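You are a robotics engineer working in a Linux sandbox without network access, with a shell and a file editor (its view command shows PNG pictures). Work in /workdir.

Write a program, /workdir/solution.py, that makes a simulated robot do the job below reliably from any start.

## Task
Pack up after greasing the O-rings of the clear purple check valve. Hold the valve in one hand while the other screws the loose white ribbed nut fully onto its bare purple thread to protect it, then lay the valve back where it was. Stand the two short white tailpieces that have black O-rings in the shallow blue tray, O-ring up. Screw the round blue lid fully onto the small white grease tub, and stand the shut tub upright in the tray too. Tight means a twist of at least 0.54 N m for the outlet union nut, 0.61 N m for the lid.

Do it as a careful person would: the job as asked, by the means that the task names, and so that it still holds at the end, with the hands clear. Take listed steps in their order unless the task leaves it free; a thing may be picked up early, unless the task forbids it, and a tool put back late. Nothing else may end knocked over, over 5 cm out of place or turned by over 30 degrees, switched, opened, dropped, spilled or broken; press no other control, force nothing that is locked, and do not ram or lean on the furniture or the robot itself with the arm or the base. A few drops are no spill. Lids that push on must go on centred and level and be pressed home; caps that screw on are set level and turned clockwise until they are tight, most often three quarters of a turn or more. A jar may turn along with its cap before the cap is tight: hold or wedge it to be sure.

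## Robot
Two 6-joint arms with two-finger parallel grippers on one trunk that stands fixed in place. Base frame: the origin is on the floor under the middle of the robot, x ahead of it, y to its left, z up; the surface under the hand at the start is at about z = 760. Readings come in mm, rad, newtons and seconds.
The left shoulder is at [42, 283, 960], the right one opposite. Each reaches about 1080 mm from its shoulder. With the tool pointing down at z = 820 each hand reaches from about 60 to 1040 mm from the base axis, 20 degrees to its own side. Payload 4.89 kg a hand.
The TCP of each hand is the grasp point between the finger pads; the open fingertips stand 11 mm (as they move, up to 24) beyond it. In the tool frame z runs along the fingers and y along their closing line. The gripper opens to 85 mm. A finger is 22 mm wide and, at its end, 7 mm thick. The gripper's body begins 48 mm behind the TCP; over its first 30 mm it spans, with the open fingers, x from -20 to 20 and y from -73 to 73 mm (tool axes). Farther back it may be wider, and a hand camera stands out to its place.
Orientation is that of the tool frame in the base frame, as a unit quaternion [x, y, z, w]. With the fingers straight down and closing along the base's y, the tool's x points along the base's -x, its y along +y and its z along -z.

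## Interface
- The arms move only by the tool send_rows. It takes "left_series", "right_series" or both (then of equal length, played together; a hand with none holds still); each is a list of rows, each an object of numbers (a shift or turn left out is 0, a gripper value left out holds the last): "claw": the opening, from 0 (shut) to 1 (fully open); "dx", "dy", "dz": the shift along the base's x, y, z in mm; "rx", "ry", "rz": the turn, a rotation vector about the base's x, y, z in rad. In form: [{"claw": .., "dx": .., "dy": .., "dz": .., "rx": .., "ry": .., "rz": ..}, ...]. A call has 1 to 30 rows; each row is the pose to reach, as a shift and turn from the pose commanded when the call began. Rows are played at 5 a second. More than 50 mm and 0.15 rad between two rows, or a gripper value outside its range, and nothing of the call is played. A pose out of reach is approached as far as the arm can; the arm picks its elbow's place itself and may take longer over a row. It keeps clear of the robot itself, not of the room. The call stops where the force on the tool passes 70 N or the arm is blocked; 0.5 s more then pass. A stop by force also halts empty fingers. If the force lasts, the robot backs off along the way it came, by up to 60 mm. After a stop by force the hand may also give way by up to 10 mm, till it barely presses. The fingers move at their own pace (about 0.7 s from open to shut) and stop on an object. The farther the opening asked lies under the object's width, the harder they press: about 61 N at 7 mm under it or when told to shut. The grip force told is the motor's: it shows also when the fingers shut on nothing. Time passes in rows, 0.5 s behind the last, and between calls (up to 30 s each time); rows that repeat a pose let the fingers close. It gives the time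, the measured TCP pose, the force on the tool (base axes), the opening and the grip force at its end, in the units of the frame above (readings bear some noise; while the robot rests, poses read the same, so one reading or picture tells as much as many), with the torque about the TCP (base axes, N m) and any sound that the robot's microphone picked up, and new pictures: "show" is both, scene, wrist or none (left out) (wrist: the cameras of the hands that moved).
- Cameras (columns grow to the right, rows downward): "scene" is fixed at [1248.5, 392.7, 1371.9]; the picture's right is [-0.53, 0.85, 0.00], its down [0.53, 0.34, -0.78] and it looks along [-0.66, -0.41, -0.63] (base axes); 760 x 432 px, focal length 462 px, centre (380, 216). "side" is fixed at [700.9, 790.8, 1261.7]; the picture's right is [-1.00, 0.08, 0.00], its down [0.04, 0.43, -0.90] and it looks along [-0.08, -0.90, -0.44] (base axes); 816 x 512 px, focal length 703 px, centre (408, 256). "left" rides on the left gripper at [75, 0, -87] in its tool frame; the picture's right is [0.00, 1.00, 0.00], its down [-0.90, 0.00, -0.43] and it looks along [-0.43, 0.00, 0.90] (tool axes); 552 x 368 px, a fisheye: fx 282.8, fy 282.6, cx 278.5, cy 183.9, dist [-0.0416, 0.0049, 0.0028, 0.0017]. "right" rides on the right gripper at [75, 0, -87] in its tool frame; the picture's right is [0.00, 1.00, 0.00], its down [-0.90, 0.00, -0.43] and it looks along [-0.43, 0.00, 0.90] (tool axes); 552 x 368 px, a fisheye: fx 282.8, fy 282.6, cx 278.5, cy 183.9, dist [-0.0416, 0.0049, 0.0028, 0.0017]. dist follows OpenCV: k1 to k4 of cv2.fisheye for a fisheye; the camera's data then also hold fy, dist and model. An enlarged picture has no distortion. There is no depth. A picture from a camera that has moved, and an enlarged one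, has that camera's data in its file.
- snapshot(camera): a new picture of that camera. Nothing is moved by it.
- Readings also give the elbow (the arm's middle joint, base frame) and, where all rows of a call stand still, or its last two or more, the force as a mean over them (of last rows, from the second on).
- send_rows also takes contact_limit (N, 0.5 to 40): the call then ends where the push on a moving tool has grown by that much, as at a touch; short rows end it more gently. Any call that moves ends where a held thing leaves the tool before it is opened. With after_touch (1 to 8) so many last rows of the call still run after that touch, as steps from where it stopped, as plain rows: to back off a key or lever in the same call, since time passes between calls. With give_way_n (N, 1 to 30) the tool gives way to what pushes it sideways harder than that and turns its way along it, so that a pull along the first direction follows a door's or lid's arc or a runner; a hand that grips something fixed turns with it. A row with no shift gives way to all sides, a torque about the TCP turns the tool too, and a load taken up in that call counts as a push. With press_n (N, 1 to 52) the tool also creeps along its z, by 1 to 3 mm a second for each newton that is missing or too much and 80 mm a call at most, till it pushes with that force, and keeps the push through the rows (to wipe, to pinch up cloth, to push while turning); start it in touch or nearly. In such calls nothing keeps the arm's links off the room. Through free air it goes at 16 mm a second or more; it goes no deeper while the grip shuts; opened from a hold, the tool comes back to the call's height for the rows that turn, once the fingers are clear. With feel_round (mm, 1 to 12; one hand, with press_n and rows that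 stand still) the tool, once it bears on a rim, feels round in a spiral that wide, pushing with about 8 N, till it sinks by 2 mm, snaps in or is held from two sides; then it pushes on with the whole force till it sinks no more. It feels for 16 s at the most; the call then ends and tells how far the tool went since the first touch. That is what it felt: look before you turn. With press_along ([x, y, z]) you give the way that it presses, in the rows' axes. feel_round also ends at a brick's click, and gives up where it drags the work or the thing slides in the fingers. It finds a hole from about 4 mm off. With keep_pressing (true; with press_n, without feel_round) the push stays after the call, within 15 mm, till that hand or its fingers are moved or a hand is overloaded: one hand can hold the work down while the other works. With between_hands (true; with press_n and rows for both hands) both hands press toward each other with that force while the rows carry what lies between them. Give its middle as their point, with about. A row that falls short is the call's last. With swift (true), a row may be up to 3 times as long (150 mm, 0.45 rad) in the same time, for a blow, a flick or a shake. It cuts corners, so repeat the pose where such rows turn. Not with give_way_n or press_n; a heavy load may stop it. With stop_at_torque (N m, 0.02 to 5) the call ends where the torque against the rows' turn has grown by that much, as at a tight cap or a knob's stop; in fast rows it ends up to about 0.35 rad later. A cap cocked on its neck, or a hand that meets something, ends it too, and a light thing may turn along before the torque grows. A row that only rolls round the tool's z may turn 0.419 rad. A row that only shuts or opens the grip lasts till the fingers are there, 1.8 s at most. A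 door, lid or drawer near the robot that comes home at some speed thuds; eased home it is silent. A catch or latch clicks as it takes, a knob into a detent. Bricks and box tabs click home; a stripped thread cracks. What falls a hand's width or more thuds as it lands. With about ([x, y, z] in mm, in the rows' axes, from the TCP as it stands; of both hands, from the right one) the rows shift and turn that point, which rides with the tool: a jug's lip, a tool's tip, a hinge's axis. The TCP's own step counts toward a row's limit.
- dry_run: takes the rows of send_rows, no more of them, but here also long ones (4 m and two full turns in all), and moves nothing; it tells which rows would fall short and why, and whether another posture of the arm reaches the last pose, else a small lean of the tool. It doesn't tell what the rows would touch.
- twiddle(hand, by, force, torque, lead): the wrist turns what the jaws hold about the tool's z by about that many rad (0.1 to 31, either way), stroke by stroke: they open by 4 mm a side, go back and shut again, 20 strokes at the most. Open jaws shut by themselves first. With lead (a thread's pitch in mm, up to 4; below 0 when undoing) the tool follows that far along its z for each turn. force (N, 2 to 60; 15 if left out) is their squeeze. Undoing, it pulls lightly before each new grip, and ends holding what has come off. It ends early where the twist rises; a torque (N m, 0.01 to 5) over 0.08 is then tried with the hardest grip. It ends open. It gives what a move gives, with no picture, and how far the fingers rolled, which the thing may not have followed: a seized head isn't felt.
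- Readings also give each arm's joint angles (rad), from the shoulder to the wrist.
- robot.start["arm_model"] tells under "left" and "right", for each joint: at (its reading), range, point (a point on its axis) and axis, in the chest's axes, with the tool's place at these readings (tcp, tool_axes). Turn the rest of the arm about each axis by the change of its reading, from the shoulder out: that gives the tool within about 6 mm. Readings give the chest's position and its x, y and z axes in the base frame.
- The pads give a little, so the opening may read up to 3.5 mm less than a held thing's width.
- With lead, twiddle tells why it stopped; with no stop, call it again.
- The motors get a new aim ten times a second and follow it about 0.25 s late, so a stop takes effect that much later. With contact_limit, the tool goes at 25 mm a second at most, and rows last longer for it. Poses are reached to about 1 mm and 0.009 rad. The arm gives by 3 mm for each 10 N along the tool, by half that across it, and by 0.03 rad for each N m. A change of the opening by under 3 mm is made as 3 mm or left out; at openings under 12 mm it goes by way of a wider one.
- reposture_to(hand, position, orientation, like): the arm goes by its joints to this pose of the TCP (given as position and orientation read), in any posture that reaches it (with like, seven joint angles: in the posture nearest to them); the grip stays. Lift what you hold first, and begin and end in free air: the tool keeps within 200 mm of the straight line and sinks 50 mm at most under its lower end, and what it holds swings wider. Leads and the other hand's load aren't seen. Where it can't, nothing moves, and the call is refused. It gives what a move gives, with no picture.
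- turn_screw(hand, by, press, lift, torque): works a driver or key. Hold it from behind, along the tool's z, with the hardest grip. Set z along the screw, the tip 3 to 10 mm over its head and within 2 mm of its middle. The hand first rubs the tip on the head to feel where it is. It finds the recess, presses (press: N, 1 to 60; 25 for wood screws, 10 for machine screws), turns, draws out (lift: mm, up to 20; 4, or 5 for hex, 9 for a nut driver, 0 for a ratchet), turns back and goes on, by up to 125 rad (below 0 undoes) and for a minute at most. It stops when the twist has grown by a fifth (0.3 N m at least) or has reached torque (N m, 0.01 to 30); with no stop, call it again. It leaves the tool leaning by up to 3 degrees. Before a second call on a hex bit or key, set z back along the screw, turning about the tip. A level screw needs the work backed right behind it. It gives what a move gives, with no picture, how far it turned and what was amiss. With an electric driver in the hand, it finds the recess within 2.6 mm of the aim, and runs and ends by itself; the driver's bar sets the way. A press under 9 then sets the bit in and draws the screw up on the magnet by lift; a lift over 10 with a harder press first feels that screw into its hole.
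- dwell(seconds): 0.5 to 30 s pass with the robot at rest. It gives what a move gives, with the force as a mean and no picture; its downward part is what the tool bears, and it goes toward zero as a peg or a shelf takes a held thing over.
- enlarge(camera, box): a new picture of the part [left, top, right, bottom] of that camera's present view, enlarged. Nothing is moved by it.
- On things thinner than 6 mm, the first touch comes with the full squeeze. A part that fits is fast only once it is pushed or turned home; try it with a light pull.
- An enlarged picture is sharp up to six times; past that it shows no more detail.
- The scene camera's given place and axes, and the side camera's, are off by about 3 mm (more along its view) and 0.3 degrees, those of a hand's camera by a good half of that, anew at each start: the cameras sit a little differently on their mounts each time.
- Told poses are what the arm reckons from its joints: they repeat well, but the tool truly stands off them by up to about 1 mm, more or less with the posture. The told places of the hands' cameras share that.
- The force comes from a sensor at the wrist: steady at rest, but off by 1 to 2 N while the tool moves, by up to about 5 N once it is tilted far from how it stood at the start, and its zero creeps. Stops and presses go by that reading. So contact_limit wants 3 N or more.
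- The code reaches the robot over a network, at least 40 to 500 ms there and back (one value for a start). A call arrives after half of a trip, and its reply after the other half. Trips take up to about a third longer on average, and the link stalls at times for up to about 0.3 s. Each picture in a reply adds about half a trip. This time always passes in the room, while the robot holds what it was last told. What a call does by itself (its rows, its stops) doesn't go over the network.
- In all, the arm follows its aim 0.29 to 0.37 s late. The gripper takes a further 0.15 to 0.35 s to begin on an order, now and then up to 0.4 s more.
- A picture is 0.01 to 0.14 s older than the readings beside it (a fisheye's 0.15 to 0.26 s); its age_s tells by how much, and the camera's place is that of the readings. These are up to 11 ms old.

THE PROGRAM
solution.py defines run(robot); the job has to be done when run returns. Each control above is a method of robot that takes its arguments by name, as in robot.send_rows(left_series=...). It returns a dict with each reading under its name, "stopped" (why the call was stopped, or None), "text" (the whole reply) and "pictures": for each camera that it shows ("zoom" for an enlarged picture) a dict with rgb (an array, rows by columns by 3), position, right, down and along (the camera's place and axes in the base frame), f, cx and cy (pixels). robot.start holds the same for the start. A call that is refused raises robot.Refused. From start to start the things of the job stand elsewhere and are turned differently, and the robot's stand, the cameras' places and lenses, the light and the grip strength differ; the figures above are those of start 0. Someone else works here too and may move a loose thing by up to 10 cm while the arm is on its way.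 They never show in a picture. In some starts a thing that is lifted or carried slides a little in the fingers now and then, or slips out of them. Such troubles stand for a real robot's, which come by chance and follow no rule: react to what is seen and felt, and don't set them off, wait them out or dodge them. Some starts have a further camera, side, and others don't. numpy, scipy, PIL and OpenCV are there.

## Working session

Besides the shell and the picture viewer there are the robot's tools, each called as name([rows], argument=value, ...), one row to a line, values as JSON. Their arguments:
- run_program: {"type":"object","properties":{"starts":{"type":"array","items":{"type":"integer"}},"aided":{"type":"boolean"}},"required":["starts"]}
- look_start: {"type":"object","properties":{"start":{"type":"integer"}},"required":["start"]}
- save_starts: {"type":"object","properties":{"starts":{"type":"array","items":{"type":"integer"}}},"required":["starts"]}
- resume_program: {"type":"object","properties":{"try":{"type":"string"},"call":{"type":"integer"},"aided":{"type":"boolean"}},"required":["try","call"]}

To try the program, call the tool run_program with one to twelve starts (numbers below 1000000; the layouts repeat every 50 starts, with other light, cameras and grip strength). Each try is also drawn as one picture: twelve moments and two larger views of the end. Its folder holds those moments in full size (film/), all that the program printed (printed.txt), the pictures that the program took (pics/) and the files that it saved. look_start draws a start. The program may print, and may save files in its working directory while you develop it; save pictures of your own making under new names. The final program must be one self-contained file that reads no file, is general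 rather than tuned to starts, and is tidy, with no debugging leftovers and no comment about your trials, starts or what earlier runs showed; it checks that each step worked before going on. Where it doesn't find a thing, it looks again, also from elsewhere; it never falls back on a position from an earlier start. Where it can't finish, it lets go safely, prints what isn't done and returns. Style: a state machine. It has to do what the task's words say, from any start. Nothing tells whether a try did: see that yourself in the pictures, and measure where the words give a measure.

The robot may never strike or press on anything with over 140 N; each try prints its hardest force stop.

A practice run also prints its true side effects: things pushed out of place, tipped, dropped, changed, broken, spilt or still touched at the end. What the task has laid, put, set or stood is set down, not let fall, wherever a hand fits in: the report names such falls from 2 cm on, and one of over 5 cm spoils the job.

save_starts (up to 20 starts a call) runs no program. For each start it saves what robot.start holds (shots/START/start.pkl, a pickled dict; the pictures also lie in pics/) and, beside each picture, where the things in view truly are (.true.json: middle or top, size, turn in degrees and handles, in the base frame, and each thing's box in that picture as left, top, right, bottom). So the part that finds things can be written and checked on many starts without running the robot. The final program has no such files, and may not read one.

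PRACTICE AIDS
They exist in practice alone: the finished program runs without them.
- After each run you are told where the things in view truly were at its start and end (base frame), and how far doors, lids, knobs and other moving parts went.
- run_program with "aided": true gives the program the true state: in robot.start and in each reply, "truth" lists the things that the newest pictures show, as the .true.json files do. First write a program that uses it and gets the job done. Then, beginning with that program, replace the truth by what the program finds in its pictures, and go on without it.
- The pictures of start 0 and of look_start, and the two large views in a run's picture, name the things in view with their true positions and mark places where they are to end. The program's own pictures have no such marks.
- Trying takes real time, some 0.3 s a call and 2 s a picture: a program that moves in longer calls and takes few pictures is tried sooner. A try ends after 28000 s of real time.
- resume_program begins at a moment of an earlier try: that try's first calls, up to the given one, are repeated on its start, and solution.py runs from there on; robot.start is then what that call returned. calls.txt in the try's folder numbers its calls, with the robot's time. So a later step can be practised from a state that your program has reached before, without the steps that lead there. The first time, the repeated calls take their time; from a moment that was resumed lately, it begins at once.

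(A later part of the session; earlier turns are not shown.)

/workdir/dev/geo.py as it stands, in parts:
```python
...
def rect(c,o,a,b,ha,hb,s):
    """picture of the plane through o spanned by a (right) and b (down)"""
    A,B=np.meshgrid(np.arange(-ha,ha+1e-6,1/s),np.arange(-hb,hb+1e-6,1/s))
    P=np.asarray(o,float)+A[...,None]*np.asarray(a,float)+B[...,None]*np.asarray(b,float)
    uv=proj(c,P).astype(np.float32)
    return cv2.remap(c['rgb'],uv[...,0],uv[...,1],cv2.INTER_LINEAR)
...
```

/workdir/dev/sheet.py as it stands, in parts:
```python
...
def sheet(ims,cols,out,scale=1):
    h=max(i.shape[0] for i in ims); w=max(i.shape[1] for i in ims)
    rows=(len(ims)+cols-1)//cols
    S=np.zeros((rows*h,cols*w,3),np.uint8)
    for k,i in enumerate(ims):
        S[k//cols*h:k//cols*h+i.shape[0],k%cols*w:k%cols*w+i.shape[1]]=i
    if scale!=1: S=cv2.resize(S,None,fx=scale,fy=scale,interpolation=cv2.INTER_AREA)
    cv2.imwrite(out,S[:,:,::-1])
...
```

run_program(starts=[1,4,6,9], aided=true)

```text
start 1: the program ran to its end; ended at 32 s after 20 calls; force stops 0; side effects: grease/cap is still touched; picture: runs/006_start1/film.png
truly, at the start (base frame, mm): clear check valve middle [691.0, -54.0, 791.0], turned 111.0 degrees; outlet tailpiece middle [820.0, -184.0, 776.0], turned 45.0 degrees; parts tray top [955.0, 68.0, 764.0], turned 100.0 degrees; inlet tailpiece middle [707.0, 99.0, 776.0], turned 45.0 degrees; grease tub middle [429.0, 9.0, 781.0], turned -29.0 degrees; lid middle [587.0, 120.0, 767.0], turned 45.0 degrees; inlet union nut middle [634.0, -76.0, 791.0], turned -69.0 degrees; inlet o-ring middle [707.0, 99.0, 791.0], turned 45.0 degrees; outlet o-ring middle [820.0, -184.0, 791.0], turned 45.0 degrees; desk sign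 back leaf middle [756.0, 212.0, 807.0], turned to 0.0 degrees (shut -20.0, open 0.0); red desk sign middle [766.0, 194.0, 807.0], turned 29.0 degrees; outlet union nut middle [863.0, -85.0, 774.0], turned 45.0 degrees
truly, at the end (base frame, mm): clear check valve middle [691.0, -54.0, 791.0], turned 111.0 degrees; outlet tailpiece middle [820.0, -184.0, 776.0], turned 45.0 degrees; parts tray top [955.0, 68.0, 764.0], turned 100.0 degrees; inlet tailpiece middle [707.0, 99.0, 776.0], turned 45.0 degrees; grease tub middle [433.0, 6.0, 781.0], turned -106.0 degrees; lid middle [433.0, 6.0, 799.0], turned -151.0 degrees; inlet union nut middle [634.0, -76.0, 791.0], turned -69.0 degrees; inlet o-ring middle [707.0, 99.0, 791.0], turned 45.0 degrees; outlet o-ring middle [820.0, -184.0, 791.0], turned 45.0 degrees; outlet union nut middle [863.0, -85.0, 774.0], turned 45.0 degrees; red desk sign middle [766.0, 194.0, 807.0], turned 29.0 degrees; desk sign back leaf middle [756.0, 212.0, 807.0], turned to 0.0 degrees (shut -20.0, open 0.0)
truly, parts that move: desk sign back leaf turns from -20 (shut) to 0 (open) degrees: 0 at the start, 0 to 0 on the way, 0 at the end
.3] []
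[move] t=7.8 left p=[587.3, 119.8, 869.6] F=[-0.1, -0.1, -0.2] T=[0.02, -0.02, 0.0] o=53.9 g=41.2 q=[0.3, 0.43, 1.78, 2.21, 1.57, 0.3] []
   TRUTH lid ([587.0, 120.0, 854.0], 45.0, 0, [846.0, 861.0])
[move] t=10.4 left p=[428.9, 9.3, 869.9] F=[0.4, 0.1, 0.0] T=[-0.01, 0.05, 0.0] o=53.9 g=41.4 q=[0.59, 0.32, 1.94, 2.26, 1.57, 0.59] []
   TRUTH lid ([428.0, 9.0, 854.0], 45.0, 0, [847.0, 862.0])
   TRUTH grease tub ([429.0, 9.0, 781.0], -29.0, 0, [760.0, 803.0])
[roll] t=12.6 left p=[428.9, 9.4, 869.8] F=[0.1, -0.1, 0.2] T=[0.04, 0.01, -0.01] o=53.7 g=40.0 q=[0.59, 0.32, 1.94, 2.26, 1.57, 2.79] []
[move] t=13.9 left p=[429.0, 9.3, 832.1] F=[0.2, -0.3, 0.4] T=[0.03, 0.03, 0.0] o=53.7 g=41.0 q=[0.59, 0.39, 1.98, 2.36, 1.57, 2.8] []
[move] t=15.9 left p=[429.2, 8.2, 817.5] F=[0.4, -0.4, 0.4] T=[0.06, -0.03, -0.01] o=53.7 g=40.8 q=[0.6, 0.42, 1.98, 2.4, 1.57, 2.8] ["stopped in row 6 (left hand): the force on the tool changed by as much as was asked; the commanded pose now lies on the row's line, as far along as the tool got"]
   TRUTH lid ([430.0, 8.0, 802.0], 174.0, 0, [794.0, 810.0])
   TRUTH grease tub ([430.0, 8.0, 781.0], -29.0, 0, [760.0, 803.0])
[roll] t=19.1 left p=[429.0, 8.1, 816.7] F=[-0.9, -2.4, 9.0] T=[0.1, 0.16, 0.02] o=53.7 g=40.2 q=[0.6, 0.42, 1.99, 2.4, 1.57, 1.46] []
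   TRUTH lid ([429.0, 8.0, 801.0], 97.0, 0, [794.0, 809.0])
   TRUTH grease tub ([429.0, 8.0, 782.0], -36.0, 0, [760.0, 803.0])
[roll] t=22.4 left p=[429.4, 8.1, 815.9] F=[0.2, -0.4, 8.7] T=[0.15, 0.1, 0.05] o=53.7 g=40.8 q=[0.6, 0.42, 1.99, 2.41, 1.57, 0.1] []
   TRUTH lid ([429.0, 8.0, 800.0], 19.0, 0, [793.0, 808.0])
   TRUTH grease tub ([429.0, 8.0, 781.0], -40.0, 0, [760.0, 803.0])
[roll] t=25.7 left p=[429.1, 7.7, 815.0] F=[-5.0, 1.0, 28.9] T=[0.15, 0.26, 0.05] o=53.7 g=40.9 q=[0.6, 0.42, 1.99, 2.41, 1.57, -1.25] []
   TRUTH lid ([429.0, 8.0, 799.0], -58.0, 0, [792.0, 807.0])
   TRUTH grease tub ([429.0, 8.0, 781.0], -40.0, 0, [760.0, 803.0])
[roll] t=29.0 left p=[430.7, 7.4, 814.3] F=[-1.8, 0.3, 29.6] T=[0.02, 0.0, 0.23] o=53.7 g=40.4 q=[0.6, 0.42, 1.99, 2.42, 1.57, -2.59] []
   TRUTH lid ([431.0, 7.0, 799.0], -135.0, 0, [792.0, 807.0])
   TRUTH grease tub ([431.0, 7.0, 781.0], -89.0, 0, [760.0, 803.0])
[roll] t=31.8 left p=[432.6, 6.0, 813.7] F=[-1.2, 2.0, 48.2] T=[0.05, 0.03, 0.36] o=53.7 g=41.0 q=[0.59, 0.43, 1.99, 2.44, 1.57, -2.88] []
   TRUTH lid ([433.0, 6.0, 799.0], -151.0, 0, [792.0, 807.0])
   TRUTH grease tub ([433.0, 6.0, 781.0], -105.0, 0, [760.0, 803.0])

start 4: the program ran to its end; ended at 34 s after 20 calls; force stops 0; side effects: grease/cap is still touched; picture: runs/006_start4/film.png
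truly, at the start (base frame, mm): clear check valve middle [726.0, -19.0, 791.0], turned 111.0 degrees; outlet tailpiece middle [856.0, -149.0, 776.0], turned 45.0 degrees; parts tray top [973.0, 89.0, 764.0], turned -168.0 degrees; inlet tailpiece middle [742.0, 134.0, 776.0], turned 45.0 degrees; grease tub middle [542.0, -11.0, 781.0], turned -113.0 degrees; outlet o-ring middle [856.0, -149.0, 791.0], turned 45.0 degrees; inlet union nut middle [669.0, -40.0, 791.0], turned -69.0 degrees; desk sign back leaf middle [792.0, 247.0, 807.0], turned to 0.0 degrees (shut -20.0, open 0.0); red desk sign middle [802.0, 230.0, 807.0], turned 29.0 degrees; inlet o-ring middle [742.0, 134.0, 791.0], turned 45.0 degrees; lid middle [622.0, 155.0, 767.0], turned 45.0 degrees; outlet union nut middle [898.0, -50.0, 774.0], turned 45.0 degrees; long pipe stub middle [927.0, 432.0, 777.0], turned -134.0 degrees
truly, at the end (base frame, mm): clear check valve middle [726.0, -19.0, 791.0], turned 111.0 degrees; outlet tailpiece middle [856.0, -149.0, 776.0], turned 45.0 degrees; parts tray top [973.0, 89.0, 764.0], turned -168.0 degrees; inlet tailpiece middle [742.0, 134.0, 776.0], turned 45.0 degrees; grease tub middle [545.0, -14.0, 781.0], turned 115.0 degrees; lid middle [545.0, -14.0, 801.0], turned -148.0 degrees; inlet union nut middle [669.0, -40.0, 791.0], turned -69.0 degrees; inlet o-ring middle [742.0, 134.0, 791.0], turned 45.0 degrees; outlet o-ring middle [856.0, -149.0, 791.0], turned 45.0 degrees; red desk sign middle [802.0, 230.0, 807.0], turned 29.0 degrees; outlet union nut middle [898.0, -50.0, 774.0], turned 45.0 degrees; desk sign back leaf middle [792.0, 247.0, 807.0], turned to 0.0 degrees (shut -20.0, open 0.0); blue parts tray middle [973.0, 89.0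, 770.0], turned -168.0 degrees
truly, parts that move: desk sign back leaf turns from -20 (shut) to 0 (open) degrees: 0 at the start, 0 to 0 on the way, 0 at the end
.8] T=[-0.17, 0.0, 0.01] o=54.1 g=42.4 q=[0.22, 0.46, 1.73, 2.19, 1.57, 0.22] []
   TRUTH lid ([622.0, 155.0, 856.0], 45.0, 0, [848.0, 863.0])
[move] t=11.5 left p=[541.6, -10.9, 870.0] F=[0.6, 1.1, -0.2] T=[-0.15, 0.11, 0.0] o=54.1 g=42.6 q=[0.52, 0.51, 1.66, 2.17, 1.57, 0.52] []
   TRUTH lid ([542.0, -11.0, 855.0], 45.0, 0, [847.0, 863.0])
   TRUTH grease tub ([542.0, -11.0, 781.0], -113.0, 0, [760.0, 803.0])
[roll] t=13.8 left p=[542.1, -11.3, 870.0] F=[0.3, 0.8, -0.1] T=[-0.12, 0.04, 0.01] o=54.1 g=42.5 q=[0.52, 0.51, 1.66, 2.17, 1.57, 2.8] []
[move] t=15.2 left p=[541.7, -10.4, 831.6] F=[0.9, -0.1, 0.0] T=[-0.01, 0.14, 0.01] o=54.1 g=42.5 q=[0.52, 0.56, 1.69, 2.26, 1.57, 2.8] []
[move] t=16.9 left p=[542.6, -11.4, 825.3] F=[0.3, 0.9, -0.1] T=[-0.15, 0.02, 0.01] o=54.1 g=41.9 q=[0.52, 0.57, 1.69, 2.27, 1.57, 2.8] ["stopped in row 4 (left hand): the force on the tool changed by as much as was asked; the commanded pose now lies on the row's line, as far along as the tool got"]
   TRUTH lid ([543.0, -12.0, 811.0], 176.0, 0, [803.0, 818.0])
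   TRUTH grease tub ([542.0, -11.0, 781.0], -113.0, 0, [760.0, 803.0])
[roll] t=20.5 left p=[542.6, -11.1, 824.9] F=[-2.0, 2.3, 9.7] T=[-0.07, -0.01, 0.05] o=54.1 g=42.4 q=[0.52, 0.57, 1.69, 2.27, 1.58, 1.46] []
   TRUTH lid ([543.0, -12.0, 810.0], 98.0, 1, [802.0, 818.0])
   TRUTH grease tub ([548.0, -8.0, 781.0], -172.0, 0, [760.0, 803.0])
[roll] t=23.9 left p=[543.9, -12.2, 825.0] F=[2.1, 1.2, 9.0] T=[-0.42, -0.15, 0.06] o=54.1 g=42.7 q=[0.52, 0.57, 1.69, 2.28, 1.58, 0.11] []
   TRUTH lid ([544.0, -12.0, 810.0], 21.0, 2, [801.0, 819.0])
   TRUTH grease tub ([545.0, -13.0, 782.0], 134.0, 0, [760.0, 803.0])
[roll] t=27.3 left p=[544.3, -13.5, 814.3] F=[0.4, -0.7, 29.3] T=[-0.25, 0.51, 0.06] o=53.6 g=41.8 q=[0.53, 0.59, 1.7, 2.31, 1.58, -1.24] []
   TRUTH lid ([545.0, -14.0, 802.0], -53.0, 0, [794.0, 809.0])
   TRUTH grease tub ([545.0, -14.0, 781.0], 115.0, 0, [760.0, 803.0])
[roll] t=30.7 left p=[544.3, -13.2, 813.5] F=[-2.7, -0.6, 29.0] T=[-0.46, 0.29, 0.08] o=53.6 g=41.5 q=[0.52, 0.59, 1.71, 2.33, 1.58, -2.59] []
   TRUTH lid ([545.0, -14.0, 801.0], -131.0, 0, [793.0, 808.0])
   TRUTH grease tub ([545.0, -14.0, 781.0], 115.0, 0, [760.0, 803.0])
[roll] t=33.7 left p=[544.3, -13.2, 812.8] F=[-7.1, 1.1, 48.6] T=[-0.15, 0.29, 0.07] o=53.6 g=41.4 q=[0.53, 0.59, 1.72, 2.35, 1.58, -2.89] []
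   TRUTH lid ([545.0, -14.0, 801.0], -148.0, 0, [793.0, 808.0])
   TRUTH grease tub ([545.0, -14.0, 781.0], 115.0, 0, [760.0, 803.0])

start 6: the program ran to its end; ended at 28 s after 20 calls; force stops 0; side effects: grease/cap is still touched; picture: runs/006_start6/film.png
truly, at the start (base frame, mm): clear check valve middle [762.0, -54.0, 791.0], turned 111.0 degrees; outlet tailpiece middle [891.0, -184.0, 776.0], turned 45.0 degrees; parts tray top [1032.0, 46.0, 764.0], turned -17.0 degrees; inlet tailpiece middle [778.0, 99.0, 776.0], turned 45.0 degrees; grease tub middle [483.0, -19.0, 781.0], turned 116.0 degrees; lid middle [658.0, 120.0, 767.0], turned 45.0 degrees; desk sign back leaf middle [827.0, 212.0, 807.0], turned to 0.0 degrees (shut -20.0, open 0.0); red desk sign middle [837.0, 194.0, 807.0], turned 29.0 degrees; inlet union nut middle [704.0, -76.0, 791.0], turned -69.0 degrees; inlet o-ring middle [778.0, 99.0, 791.0], turned 45.0 degrees; outlet o-ring middle [891.0, -184.0, 791.0], turned 45.0 degrees
truly, at the end (base frame, mm): clear check valve middle [762.0, -54.0, 791.0], turned 111.0 degrees; outlet tailpiece middle [891.0, -184.0, 776.0], turned 45.0 degrees; parts tray top [1032.0, 46.0, 764.0], turned -17.0 degrees; inlet tailpiece middle [778.0, 99.0, 776.0], turned 45.0 degrees; grease tub middle [486.0, -22.0, 781.0], turned 40.0 degrees; lid middle [486.0, -22.0, 799.0], turned -154.0 degrees; inlet union nut middle [704.0, -76.0, 791.0], turned -69.0 degrees; inlet o-ring middle [778.0, 99.0, 791.0], turned 45.0 degrees; outlet o-ring middle [891.0, -184.0, 791.0], turned 45.0 degrees; red desk sign middle [837.0, 194.0, 807.0], turned 29.0 degrees; desk sign back leaf middle [827.0, 212.0, 807.0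], turned to 0.0 degrees (shut -20.0, open 0.0)
truly, parts that move: desk sign back leaf turns from -20 (shut) to 0 (open) degrees: 0 at the start, 0 to 0 on the way, 0 at the end
.1, 1.2, -0.7] T=[-0.17, -0.04, 0.0] o=54.0 g=51.7 q=[0.26, 0.55, 1.58, 2.13, 1.57, 0.26] []
   TRUTH lid ([657.0, 120.0, 855.0], 45.0, 0, [847.0, 862.0])
[move] t=9.4 left p=[482.6, -18.8, 870.3] F=[0.1, 0.8, 0.0] T=[-0.09, 0.01, 0.02] o=54.0 g=51.8 q=[0.58, 0.44, 1.77, 2.21, 1.57, 0.58] []
   TRUTH lid ([482.0, -19.0, 855.0], 45.0, 0, [847.0, 863.0])
   TRUTH grease tub ([483.0, -19.0, 781.0], 116.0, 0, [760.0, 803.0])
[roll] t=11.4 left p=[482.9, -18.7, 869.8] F=[0.2, 0.7, -0.1] T=[-0.09, 0.04, 0.0] o=54.0 g=50.8 q=[0.58, 0.44, 1.77, 2.21, 1.57, 2.79] []
[move] t=12.5 left p=[482.7, -18.9, 831.8] F=[-0.1, 0.7, -0.3] T=[-0.1, -0.03, 0.02] o=54.0 g=51.1 q=[0.58, 0.49, 1.8, 2.3, 1.57, 2.79] []
[move] t=14.2 left p=[483.3, -19.1, 817.2] F=[-0.3, 0.6, 0.6] T=[-0.1, -0.06, 0.03] o=54.0 g=51.2 q=[0.58, 0.52, 1.81, 2.33, 1.57, 2.79] ["stopped in row 6 (left hand): the force on the tool changed by as much as was asked; the commanded pose now lies on the row's line, as far along as the tool got"]
   TRUTH lid ([483.0, -19.0, 802.0], 172.0, 0, [794.0, 810.0])
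   TRUTH grease tub ([483.0, -19.0, 782.0], 116.0, 0, [760.0, 803.0])
[roll] t=17.0 left p=[483.1, -19.9, 816.6] F=[0.1, -0.3, 9.1] T=[0.04, 0.07, 0.06] o=54.0 g=51.5 q=[0.58, 0.52, 1.81, 2.33, 1.57, 1.45] []
   TRUTH lid ([483.0, -20.0, 801.0], 95.0, 0, [794.0, 809.0])
   TRUTH grease tub ([483.0, -20.0, 781.0], 109.0, 0, [760.0, 803.0])
[roll] t=19.8 left p=[483.3, -19.9, 815.6] F=[0.1, 0.0, 7.8] T=[0.0, 0.03, 0.06] o=54.0 g=51.5 q=[0.58, 0.52, 1.81, 2.34, 1.57, 0.1] []
   TRUTH lid ([483.0, -20.0, 800.0], 18.0, 0, [793.0, 808.0])
   TRUTH grease tub ([483.0, -20.0, 781.0], 106.0, 0, [760.0, 803.0])
[roll] t=22.6 left p=[483.2, -20.3, 814.8] F=[-5.5, 1.1, 29.1] T=[0.17, 0.2, 0.07] o=54.0 g=51.4 q=[0.58, 0.52, 1.81, 2.34, 1.57, -1.25] []
   TRUTH lid ([483.0, -20.0, 799.0], -60.0, 0, [792.0, 807.0])
   TRUTH grease tub ([483.0, -20.0, 781.0], 106.0, 0, [760.0, 803.0])
[roll] t=25.4 left p=[484.5, -21.3, 814.4] F=[-3.8, -1.1, 29.3] T=[0.24, 0.09, 0.26] o=54.0 g=51.5 q=[0.58, 0.52, 1.81, 2.35, 1.57, -2.59] []
   TRUTH lid ([484.0, -21.0, 799.0], -137.0, 0, [792.0, 807.0])
   TRUTH grease tub ([484.0, -21.0, 781.0], 57.0, 0, [760.0, 803.0])
[roll] t=27.8 left p=[486.1, -21.9, 814.1] F=[-3.7, 0.4, 49.3] T=[0.01, -0.04, 0.39] o=54.0 g=51.7 q=[0.58, 0.53, 1.82, 2.37, 1.57, -2.89] []
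   TRUTH lid ([486.0, -22.0, 799.0], -154.0, 0, [792.0, 807.0])
   TRUTH grease tub ([486.0, -22.0, 781.0], 40.0, 0, [760.0, 803.0])

start 9: the program ran to its end; ended at 29 s after 20 calls; force stops 0; side effects: grease/cap is still touched; picture: runs/006_start9/film.png
truly, at the start (base frame, mm): clear check valve middle [655.0, -89.0, 791.0], turned 111.0 degrees; outlet tailpiece middle [785.0, -219.0, 776.0], turned 45.0 degrees; parts tray top [895.0, 1.0, 764.0], turned -46.0 degrees; inlet tailpiece middle [672.0, 64.0, 776.0], turned 45.0 degrees; grease tub middle [486.0, -35.0, 781.0], turned 25.0 degrees; inlet union nut middle [598.0, -111.0, 791.0], turned -69.0 degrees; outlet o-ring middle [785.0, -219.0, 791.0], turned 45.0 degrees; lid middle [552.0, 85.0, 767.0], turned 45.0 degrees; desk sign back leaf middle [721.0, 177.0, 807.0], turned to 0.0 degrees (shut -20.0, open 0.0); red desk sign middle [731.0, 159.0, 807.0], turned 29.0 degrees; inlet o-ring middle [672.0, 64.0, 791.0], turned 45.0 degrees; outlet union nut middle [827.0, -120.0, 774.0], turned 45.0 degrees; blue parts tray middle [895.0, 1.0, 770.0], turned -46.0 degrees
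truly, at the end (base frame, mm): clear check valve middle [655.0, -89.0, 791.0], turned 111.0 degrees; outlet tailpiece middle [785.0, -219.0, 776.0], turned 45.0 degrees; parts tray top [895.0, 1.0, 764.0], turned -46.0 degrees; inlet tailpiece middle [672.0, 64.0, 776.0], turned 45.0 degrees; grease tub middle [489.0, -38.0, 781.0], turned -51.0 degrees; lid middle [489.0, -38.0, 799.0], turned -154.0 degrees; inlet union nut middle [598.0, -111.0, 791.0], turned -69.0 degrees; inlet o-ring middle [672.0, 64.0, 791.0], turned 45.0 degrees; outlet o-ring middle [785.0, -219.0, 791.0], turned 45.0 degrees; red desk sign middle [731.0, 159.0, 807.0], turned 29.0 degrees; desk sign back leaf middle [721.0, 177.0, 807.0], turned to 0.0 degrees (shut -20.0, open 0.0); outlet union nut middle [827.0, -120.0, 774.0], turned 45.0 degrees; blue parts tray middle [895.0, 1.0, 770.0], turned -46.0 degrees
truly, parts that move: desk sign back leaf turns from -20 (shut) to 0 (open) degrees: 0 at the start, 0 to 0 on the way, 0 at the end
.5] F=[-0.2, -0.6, -0.4] T=[0.09, -0.03, -0.02] o=54.0 g=49.6 q=[0.37, 0.41, 1.82, 2.22, 1.57, 0.37] []
   TRUTH lid ([552.0, 85.0, 854.0], 45.0, 0, [846.0, 861.0])
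[move] t=10.0 left p=[485.9, -35.1, 870.0] F=[-0.1, 0.4, 1.2] T=[-0.05, 0.0, 0.0] o=54.0 g=50.0 q=[0.6, 0.46, 1.73, 2.19, 1.57, 0.6] []
   TRUTH lid ([486.0, -35.0, 854.0], 45.0, 0, [847.0, 862.0])
   TRUTH grease tub ([486.0, -35.0, 781.0], 25.0, 0, [760.0, 803.0])
[roll] t=12.1 left p=[485.8, -35.3, 869.9] F=[0.0, -0.9, 0.9] T=[0.11, 0.01, -0.01] o=54.0 g=49.6 q=[0.6, 0.46, 1.73, 2.19, 1.57, 2.8] []
[move] t=13.2 left p=[486.0, -35.1, 832.3] F=[-0.3, 0.0, 0.6] T=[0.0, -0.04, 0.01] o=54.0 g=50.2 q=[0.6, 0.52, 1.76, 2.28, 1.57, 2.8] []
[move] t=15.1 left p=[487.0, -35.0, 817.5] F=[-0.9, -1.0, 0.9] T=[0.11, -0.18, 0.0] o=54.0 g=50.1 q=[0.6, 0.54, 1.77, 2.31, 1.57, 2.8] ["stopped in row 6 (left hand): the force on the tool changed by as much as was asked; the commanded pose now lies on the row's line, as far along as the tool got"]
   TRUTH lid ([487.0, -35.0, 802.0], 171.0, 0, [794.0, 810.0])
   TRUTH grease tub ([487.0, -35.0, 782.0], 25.0, 0, [760.0, 803.0])
[roll] t=17.9 left p=[486.3, -35.6, 816.7] F=[-1.0, -1.2, 9.4] T=[0.12, 0.05, 0.06] o=54.0 g=49.9 q=[0.6, 0.55, 1.77, 2.31, 1.57, 1.46] []
   TRUTH lid ([486.0, -36.0, 801.0], 94.0, 0, [794.0, 809.0])
   TRUTH grease tub ([486.0, -36.0, 781.0], 19.0, 0, [760.0, 803.0])
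[roll] t=20.8 left p=[486.2, -35.4, 815.8] F=[-1.8, 0.2, 9.0] T=[0.21, 0.03, 0.06] o=54.0 g=49.9 q=[0.6, 0.55, 1.77, 2.32, 1.57, 0.11] []
   TRUTH lid ([486.0, -36.0, 800.0], 17.0, 0, [793.0, 808.0])
   TRUTH grease tub ([486.0, -36.0, 781.0], 15.0, 0, [760.0, 803.0])
[roll] t=23.7 left p=[486.1, -35.6, 814.9] F=[-5.9, 0.2, 29.6] T=[0.28, 0.21, 0.06] o=54.0 g=50.4 q=[0.6, 0.55, 1.77, 2.32, 1.57, -1.25] []
   TRUTH lid ([486.0, -36.0, 799.0], -61.0, 0, [792.0, 807.0])
   TRUTH grease tub ([486.0, -36.0, 781.0], 15.0, 0, [760.0, 803.0])
[roll] t=26.5 left p=[487.1, -36.6, 814.3] F=[-1.8, -0.7, 29.1] T=[0.22, 0.24, 0.24] o=54.0 g=50.1 q=[0.6, 0.55, 1.77, 2.32, 1.57, -2.59] []
   TRUTH lid ([487.0, -37.0, 799.0], -138.0, 0, [792.0, 807.0])
   TRUTH grease tub ([487.0, -37.0, 781.0], -34.0, 0, [760.0, 803.0])
[roll] t=29.0 left p=[489.4, -37.5, 814.3] F=[-1.6, -0.7, 48.3] T=[0.11, 0.13, 0.37] o=54.0 g=50.4 q=[0.6, 0.55, 1.77, 2.34, 1.57, -2.88] []
   TRUTH lid ([489.0, -38.0, 799.0], -154.0, 0, [792.0, 807.0])
   TRUTH grease tub ([489.0, -38.0, 781.0], -51.0, 0, [760.0, 803.0])
```

```bash
cd /workdir; ls -la --time-style=full-iso runs/*/printed.txt; for d in runs/006* runs/007*; do echo $d; cut -c1-200 $d/printed.txt | sed 's/q=\[[^]]*\]//' ; done
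```

```text
-rw-r--r-- 1 agent agent 5449 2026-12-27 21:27:20.742185926 +0000 runs/003_start0/printed.txt
-rw-r--r-- 1 agent agent 5263 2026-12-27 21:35:11.194164799 +0000 runs/004_start0/printed.txt
-rw-r--r-- 1 agent agent 3338 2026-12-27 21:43:04.682143535 +0000 runs/005_start0/printed.txt
-rw-r--r-- 1 agent agent 2960 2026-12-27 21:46:25.350134523 +0000 runs/006_start1/printed.txt
-rw-r--r-- 1 agent agent 3030 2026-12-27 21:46:28.690134373 +0000 runs/006_start4/printed.txt
-rw-r--r-- 1 agent agent 3028 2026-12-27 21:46:20.054134761 +0000 runs/006_start6/printed.txt
-rw-r--r-- 1 agent agent 3010 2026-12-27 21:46:21.886134679 +0000 runs/006_start9/printed.txt
runs/006_start1
[move] t=1.9 left p=[586.3, 120.1, 880.0] F=[-0.1, 0.0, 0.2] T=[0.01, -0.01, 0.01] o=85.1 g=0.0  []
   TRUTH lid ([587.0, 120.0, 767.0], 45.0, 0, [760.0, 775.0])
[move] t=3.9 left p=[587.4, 120.0, 782.9] F=[-0.2, -0.6, 0.2] T=[0.11, -0.03, 0.0] o=85.1 g=0.0  []
[claw] t=5.9 left p=[587.4, 119.9, 783.2] F=[0.1, 0.1, 0.5] T=[0.0, 0.02, 0.0] o=53.9 g=41.0  []
[move] t=7.8 left p=[587.3, 119.8, 869.6] F=[-0.1, -0.1, -0.2] T=[0.02, -0.02, 0.0] o=53.9 g=41.2  []
   TRUTH lid ([587.0, 120.0, 854.0], 45.0, 0, [846.0, 861.0])
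[move] t=10.4 left p=[428.9, 9.3, 869.9] F=[0.4, 0.1, 0.0] T=[-0.01, 0.05, 0.0] o=53.9 g=41.4  []
   TRUTH lid ([428.0, 9.0, 854.0], 45.0, 0, [847.0, 862.0])
   TRUTH grease tub ([429.0, 9.0, 781.0], -29.0, 0, [760.0, 803.0])
[roll] t=12.6 left p=[428.9, 9.4, 869.8] F=[0.1, -0.1, 0.2] T=[0.04, 0.01, -0.01] o=53.7 g=40.0  []
[move] t=13.9 left p=[429.0, 9.3, 832.1] F=[0.2, -0.3, 0.4] T=[0.03, 0.03, 0.0] o=53.7 g=41.0  []
[move] t=15.9 left p=[429.2, 8.2, 817.5] F=[0.4, -0.4, 0.4] T=[0.06, -0.03, -0.01] o=53.7 g=40.8  ["stopped in row 6 (left hand): the force on the tool changed by as
   TRUTH lid ([430.0, 8.0, 802.0], 174.0, 0, [794.0, 810.0])
   TRUTH grease tub ([430.0, 8.0, 781.0], -29.0, 0, [760.0, 803.0])
[roll] t=19.1 left p=[429.0, 8.1, 816.7] F=[-0.9, -2.4, 9.0] T=[0.1, 0.16, 0.02] o=53.7 g=40.2  []
   TRUTH lid ([429.0, 8.0, 801.0], 97.0, 0, [794.0, 809.0])
   TRUTH grease tub ([429.0, 8.0, 782.0], -36.0, 0, [760.0, 803.0])
[roll] t=22.4 left p=[429.4, 8.1, 815.9] F=[0.2, -0.4, 8.7] T=[0.15, 0.1, 0.05] o=53.7 g=40.8  []
   TRUTH lid ([429.0, 8.0, 800.0], 19.0, 0, [793.0, 808.0])
   TRUTH grease tub ([429.0, 8.0, 781.0], -40.0, 0, [760.0, 803.0])
[roll] t=25.7 left p=[429.1, 7.7, 815.0] F=[-5.0, 1.0, 28.9] T=[0.15, 0.26, 0.05] o=53.7 g=40.9  []
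   TRUTH lid ([429.0, 8.0, 799.0], -58.0, 0, [792.0, 807.0])
   TRUTH grease tub ([429.0, 8.0, 781.0], -40.0, 0, [760.0, 803.0])
[roll] t=29.0 left p=[430.7, 7.4, 814.3] F=[-1.8, 0.3, 29.6] T=[0.02, 0.0, 0.23] o=53.7 g=40.4  []
   TRUTH lid ([431.0, 7.0, 799.0], -135.0, 0, [792.0, 807.0])
   TRUTH grease tub ([431.0, 7.0, 781.0], -89.0, 0, [760.0, 803.0])
[roll] t=31.8 left p=[432.6, 6.0, 813.7] F=[-1.2, 2.0, 48.2] T=[0.05, 0.03, 0.36] o=53.7 g=41.0  []
   TRUTH lid ([433.0, 6.0, 799.0], -151.0, 0, [792.0, 807.0])
   TRUTH grease tub ([433.0, 6.0, 781.0], -105.0, 0, [760.0, 803.0])
runs/006_start4
[move] t=2.3 left p=[621.1, 155.0, 880.2] F=[0.4, 1.0, 0.4] T=[-0.14, 0.06, 0.02] o=85.2 g=0.1  []
   TRUTH lid ([622.0, 155.0, 767.0], 45.0, 0, [760.0, 775.0])
[move] t=4.5 left p=[622.2, 155.4, 781.9] F=[0.5, 0.6, 0.3] T=[-0.09, 0.07, 0.01] o=85.2 g=0.0  []
[claw] t=6.8 left p=[622.3, 155.4, 782.2] F=[0.5, 0.8, 0.1] T=[-0.12, 0.08, 0.02] o=54.1 g=42.6  []
[move] t=8.8 left p=[622.2, 155.0, 870.5] F=[-0.1, 1.1, -0.8] T=[-0.17, 0.0, 0.01] o=54.1 g=42.4  []
   TRUTH lid ([622.0, 155.0, 856.0], 45.0, 0, [848.0, 863.0])
[move] t=11.5 left p=[541.6, -10.9, 870.0] F=[0.6, 1.1, -0.2] T=[-0.15, 0.11, 0.0] o=54.1 g=42.6  []
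   TRUTH lid ([542.0, -11.0, 855.0], 45.0, 0, [847.0, 863.0])
   TRUTH grease tub ([542.0, -11.0, 781.0], -113.0, 0, [760.0, 803.0])
[roll] t=13.8 left p=[542.1, -11.3, 870.0] F=[0.3, 0.8, -0.1] T=[-0.12, 0.04, 0.01] o=54.1 g=42.5  []
[move] t=15.2 left p=[541.7, -10.4, 831.6] F=[0.9, -0.1, 0.0] T=[-0.01, 0.14, 0.01] o=54.1 g=42.5  []
[move] t=16.9 left p=[542.6, -11.4, 825.3] F=[0.3, 0.9, -0.1] T=[-0.15, 0.02, 0.01] o=54.1 g=41.9  ["stopped in row 4 (left hand): the force on the tool changed by
   TRUTH lid ([543.0, -12.0, 811.0], 176.0, 0, [803.0, 818.0])
   TRUTH grease tub ([542.0, -11.0, 781.0], -113.0, 0, [760.0, 803.0])
[roll] t=20.5 left p=[542.6, -11.1, 824.9] F=[-2.0, 2.3, 9.7] T=[-0.07, -0.01, 0.05] o=54.1 g=42.4  []
   TRUTH lid ([543.0, -12.0, 810.0], 98.0, 1, [802.0, 818.0])
   TRUTH grease tub ([548.0, -8.0, 781.0], -172.0, 0, [760.0, 803.0])
[roll] t=23.9 left p=[543.9, -12.2, 825.0] F=[2.1, 1.2, 9.0] T=[-0.42, -0.15, 0.06] o=54.1 g=42.7  []
   TRUTH lid ([544.0, -12.0, 810.0], 21.0, 2, [801.0, 819.0])
   TRUTH grease tub ([545.0, -13.0, 782.0], 134.0, 0, [760.0, 803.0])
[roll] t=27.3 left p=[544.3, -13.5, 814.3] F=[0.4, -0.7, 29.3] T=[-0.25, 0.51, 0.06] o=53.6 g=41.8  []
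   TRUTH lid ([545.0, -14.0, 802.0], -53.0, 0, [794.0, 809.0])
   TRUTH grease tub ([545.0, -14.0, 781.0], 115.0, 0, [760.0, 803.0])
[roll] t=30.7 left p=[544.3, -13.2, 813.5] F=[-2.7, -0.6, 29.0] T=[-0.46, 0.29, 0.08] o=53.6 g=41.5  []
   TRUTH lid ([545.0, -14.0, 801.0], -131.0, 0, [793.0, 808.0])
   TRUTH grease tub ([545.0, -14.0, 781.0], 115.0, 0, [760.0, 803.0])
[roll] t=33.7 left p=[544.3, -13.2, 812.8] F=[-7.1, 1.1, 48.6] T=[-0.15, 0.29, 0.07] o=53.6 g=41.4  []
   TRUTH lid ([545.0, -14.0, 801.0], -148.0, 0, [793.0, 808.0])
   TRUTH grease tub ([545.0, -14.0, 781.0], 115.0, 0, [760.0, 803.0])
runs/006_start6
[move] t=2.1 left p=[657.8, 119.6, 879.4] F=[-1.1, 0.5, 0.3] T=[-0.08, -0.17, -0.01] o=85.2 g=0.0  []
   TRUTH lid ([658.0, 120.0, 767.0], 45.0, 0, [760.0, 775.0])
[move] t=3.8 left p=[658.1, 119.8, 782.8] F=[-0.6, 0.4, 0.3] T=[-0.07, -0.09, 0.04] o=85.2 g=0.0  []
[claw] t=5.7 left p=[658.6, 120.7, 782.8] F=[-0.3, 1.2, 0.3] T=[-0.17, -0.06, 0.03] o=54.0 g=51.6  []
[move] t=7.4 left p=[657.7, 119.7, 870.3] F=[-0.1, 1.2, -0.7] T=[-0.17, -0.04, 0.0] o=54.0 g=51.7  []
   TRUTH lid ([657.0, 120.0, 855.0], 45.0, 0, [847.0, 862.0])
[move] t=9.4 left p=[482.6, -18.8, 870.3] F=[0.1, 0.8, 0.0] T=[-0.09, 0.01, 0.02] o=54.0 g=51.8  []
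   TRUTH lid ([482.0, -19.0, 855.0], 45.0, 0, [847.0, 863.0])
   TRUTH grease tub ([483.0, -19.0, 781.0], 116.0, 0, [760.0, 803.0])
[roll] t=11.4 left p=[482.9, -18.7, 869.8] F=[0.2, 0.7, -0.1] T=[-0.09, 0.04, 0.0] o=54.0 g=50.8  []
[move] t=12.5 left p=[482.7, -18.9, 831.8] F=[-0.1, 0.7, -0.3] T=[-0.1, -0.03, 0.02] o=54.0 g=51.1  []
[move] t=14.2 left p=[483.3, -19.1, 817.2] F=[-0.3, 0.6, 0.6] T=[-0.1, -0.06, 0.03] o=54.0 g=51.2  ["stopped in row 6 (left hand): the force on the tool changed b
   TRUTH lid ([483.0, -19.0, 802.0], 172.0, 0, [794.0, 810.0])
   TRUTH grease tub ([483.0, -19.0, 782.0], 116.0, 0, [760.0, 803.0])
[roll] t=17.0 left p=[483.1, -19.9, 816.6] F=[0.1, -0.3, 9.1] T=[0.04, 0.07, 0.06] o=54.0 g=51.5  []
   TRUTH lid ([483.0, -20.0, 801.0], 95.0, 0, [794.0, 809.0])
   TRUTH grease tub ([483.0, -20.0, 781.0], 109.0, 0, [760.0, 803.0])
[roll] t=19.8 left p=[483.3, -19.9, 815.6] F=[0.1, 0.0, 7.8] T=[0.0, 0.03, 0.06] o=54.0 g=51.5  []
   TRUTH lid ([483.0, -20.0, 800.0], 18.0, 0, [793.0, 808.0])
   TRUTH grease tub ([483.0, -20.0, 781.0], 106.0, 0, [760.0, 803.0])
[roll] t=22.6 left p=[483.2, -20.3, 814.8] F=[-5.5, 1.1, 29.1] T=[0.17, 0.2, 0.07] o=54.0 g=51.4  []
   TRUTH lid ([483.0, -20.0, 799.0], -60.0, 0, [792.0, 807.0])
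   TRUTH grease tub ([483.0, -20.0, 781.0], 106.0, 0, [760.0, 803.0])
[roll] t=25.4 left p=[484.5, -21.3, 814.4] F=[-3.8, -1.1, 29.3] T=[0.24, 0.09, 0.26] o=54.0 g=51.5  []
   TRUTH lid ([484.0, -21.0, 799.0], -137.0, 0, [792.0, 807.0])
   TRUTH grease tub ([484.0, -21.0, 781.0], 57.0, 0, [760.0, 803.0])
[roll] t=27.8 left p=[486.1, -21.9, 814.1] F=[-3.7, 0.4, 49.3] T=[0.01, -0.04, 0.39] o=54.0 g=51.7  []
   TRUTH lid ([486.0, -22.0, 799.0], -154.0, 0, [792.0, 807.0])
   TRUTH grease tub ([486.0, -22.0, 781.0], 40.0, 0, [760.0, 803.0])
runs/006_start9
[move] t=2.0 left p=[552.3, 85.3, 879.5] F=[-0.2, 0.2, 0.4] T=[-0.04, -0.03, 0.0] o=85.2 g=0.0  []
   TRUTH lid ([552.0, 85.0, 767.0], 45.0, 0, [760.0, 775.0])
[move] t=3.7 left p=[551.9, 84.6, 783.1] F=[-0.4, -0.2, 1.2] T=[0.04, -0.05, 0.0] o=85.2 g=0.0  []
[claw] t=6.3 left p=[551.9, 84.5, 783.2] F=[-0.3, -0.3, 1.4] T=[0.06, -0.03, -0.01] o=54.0 g=49.7  []
[move] t=8.1 left p=[552.2, 85.2, 869.5] F=[-0.2, -0.6, -0.4] T=[0.09, -0.03, -0.02] o=54.0 g=49.6  []
   TRUTH lid ([552.0, 85.0, 854.0], 45.0, 0, [846.0, 861.0])
[move] t=10.0 left p=[485.9, -35.1, 870.0] F=[-0.1, 0.4, 1.2] T=[-0.05, 0.0, 0.0] o=54.0 g=50.0  []
   TRUTH lid ([486.0, -35.0, 854.0], 45.0, 0, [847.0, 862.0])
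   TRUTH grease tub ([486.0, -35.0, 781.0], 25.0, 0, [760.0, 803.0])
[roll] t=12.1 left p=[485.8, -35.3, 869.9] F=[0.0, -0.9, 0.9] T=[0.11, 0.01, -0.01] o=54.0 g=49.6  []
[move] t=13.2 left p=[486.0, -35.1, 832.3] F=[-0.3, 0.0, 0.6] T=[0.0, -0.04, 0.01] o=54.0 g=50.2  []
[move] t=15.1 left p=[487.0, -35.0, 817.5] F=[-0.9, -1.0, 0.9] T=[0.11, -0.18, 0.0] o=54.0 g=50.1  ["stopped in row 6 (left hand): the force on the tool changed by 
   TRUTH lid ([487.0, -35.0, 802.0], 171.0, 0, [794.0, 810.0])
   TRUTH grease tub ([487.0, -35.0, 782.0], 25.0, 0, [760.0, 803.0])
[roll] t=17.9 left p=[486.3, -35.6, 816.7] F=[-1.0, -1.2, 9.4] T=[0.12, 0.05, 0.06] o=54.0 g=49.9  []
   TRUTH lid ([486.0, -36.0, 801.0], 94.0, 0, [794.0, 809.0])
   TRUTH grease tub ([486.0, -36.0, 781.0], 19.0, 0, [760.0, 803.0])
[roll] t=20.8 left p=[486.2, -35.4, 815.8] F=[-1.8, 0.2, 9.0] T=[0.21, 0.03, 0.06] o=54.0 g=49.9  []
   TRUTH lid ([486.0, -36.0, 800.0], 17.0, 0, [793.0, 808.0])
   TRUTH grease tub ([486.0, -36.0, 781.0], 15.0, 0, [760.0, 803.0])
[roll] t=23.7 left p=[486.1, -35.6, 814.9] F=[-5.9, 0.2, 29.6] T=[0.28, 0.21, 0.06] o=54.0 g=50.4  []
   TRUTH lid ([486.0, -36.0, 799.0], -61.0, 0, [792.0, 807.0])
   TRUTH grease tub ([486.0, -36.0, 781.0], 15.0, 0, [760.0, 803.0])
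[roll] t=26.5 left p=[487.1, -36.6, 814.3] F=[-1.8, -0.7, 29.1] T=[0.22, 0.24, 0.24] o=54.0 g=50.1  []
   TRUTH lid ([487.0, -37.0, 799.0], -138.0, 0, [792.0, 807.0])
   TRUTH grease tub ([487.0, -37.0, 781.0], -34.0, 0, [760.0, 803.0])
[roll] t=29.0 left p=[489.4, -37.5, 814.3] F=[-1.6, -0.7, 48.3] T=[0.11, 0.13, 0.37] o=54.0 g=50.4  []
   TRUTH lid ([489.0, -38.0, 799.0], -154.0, 0, [792.0, 807.0])
   TRUTH grease tub ([489.0, -38.0, 781.0], -51.0, 0, [760.0, 803.0])
runs/007*cut: 'runs/007*/printed.txt': No such file or directory
```

```bash
cd /workdir
cat > dev/data.py <<'E'
import json,pickle,numpy as np
def start(n):
    s=pickle.load(open(f'/workdir/shots/{n}/start.pkl','rb')); T={}
    for c in s['pictures']:
        for t in json.load(open(f'/workdir/shots/{n}/pics/000_{c}.true.json'))['things']: T[t['name']]=t
    g=lambda k:np.array(T[k].get('centre',T[k].get('top')))
    V=g('clear check valve')
    P=dict(valve=V,nut=np.r_[V[:2]+[172,-31],789],tail1=np.r_[g('outlet tailpiece')[:2],792],tail2=np.r_[g('inlet tailpiece')[:2],792],lid=np.r_[g('lid')[:2],775],tub=np.r_[g('grease tub')[:2],803],tray=g('parts tray'),sign=g('red desk sign'))
    return s,P,T
E
python3 - <<'E'
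import sys; sys.path.insert(0,'dev')
from data import *; from geo import *; from sheet import sheet
ims=[]
for cam in ('scene','side','right'):
  for k in ('nut','tail2','tub'):
    for n in range(0,20):
        s,P,T=start(n); ims.append(rect(s['pictures'][cam],P[k],(0,1,0),(1,0,0),40,40,1))
sheet(ims,20,'view/a.png')
E
```

```text
(no output)
```

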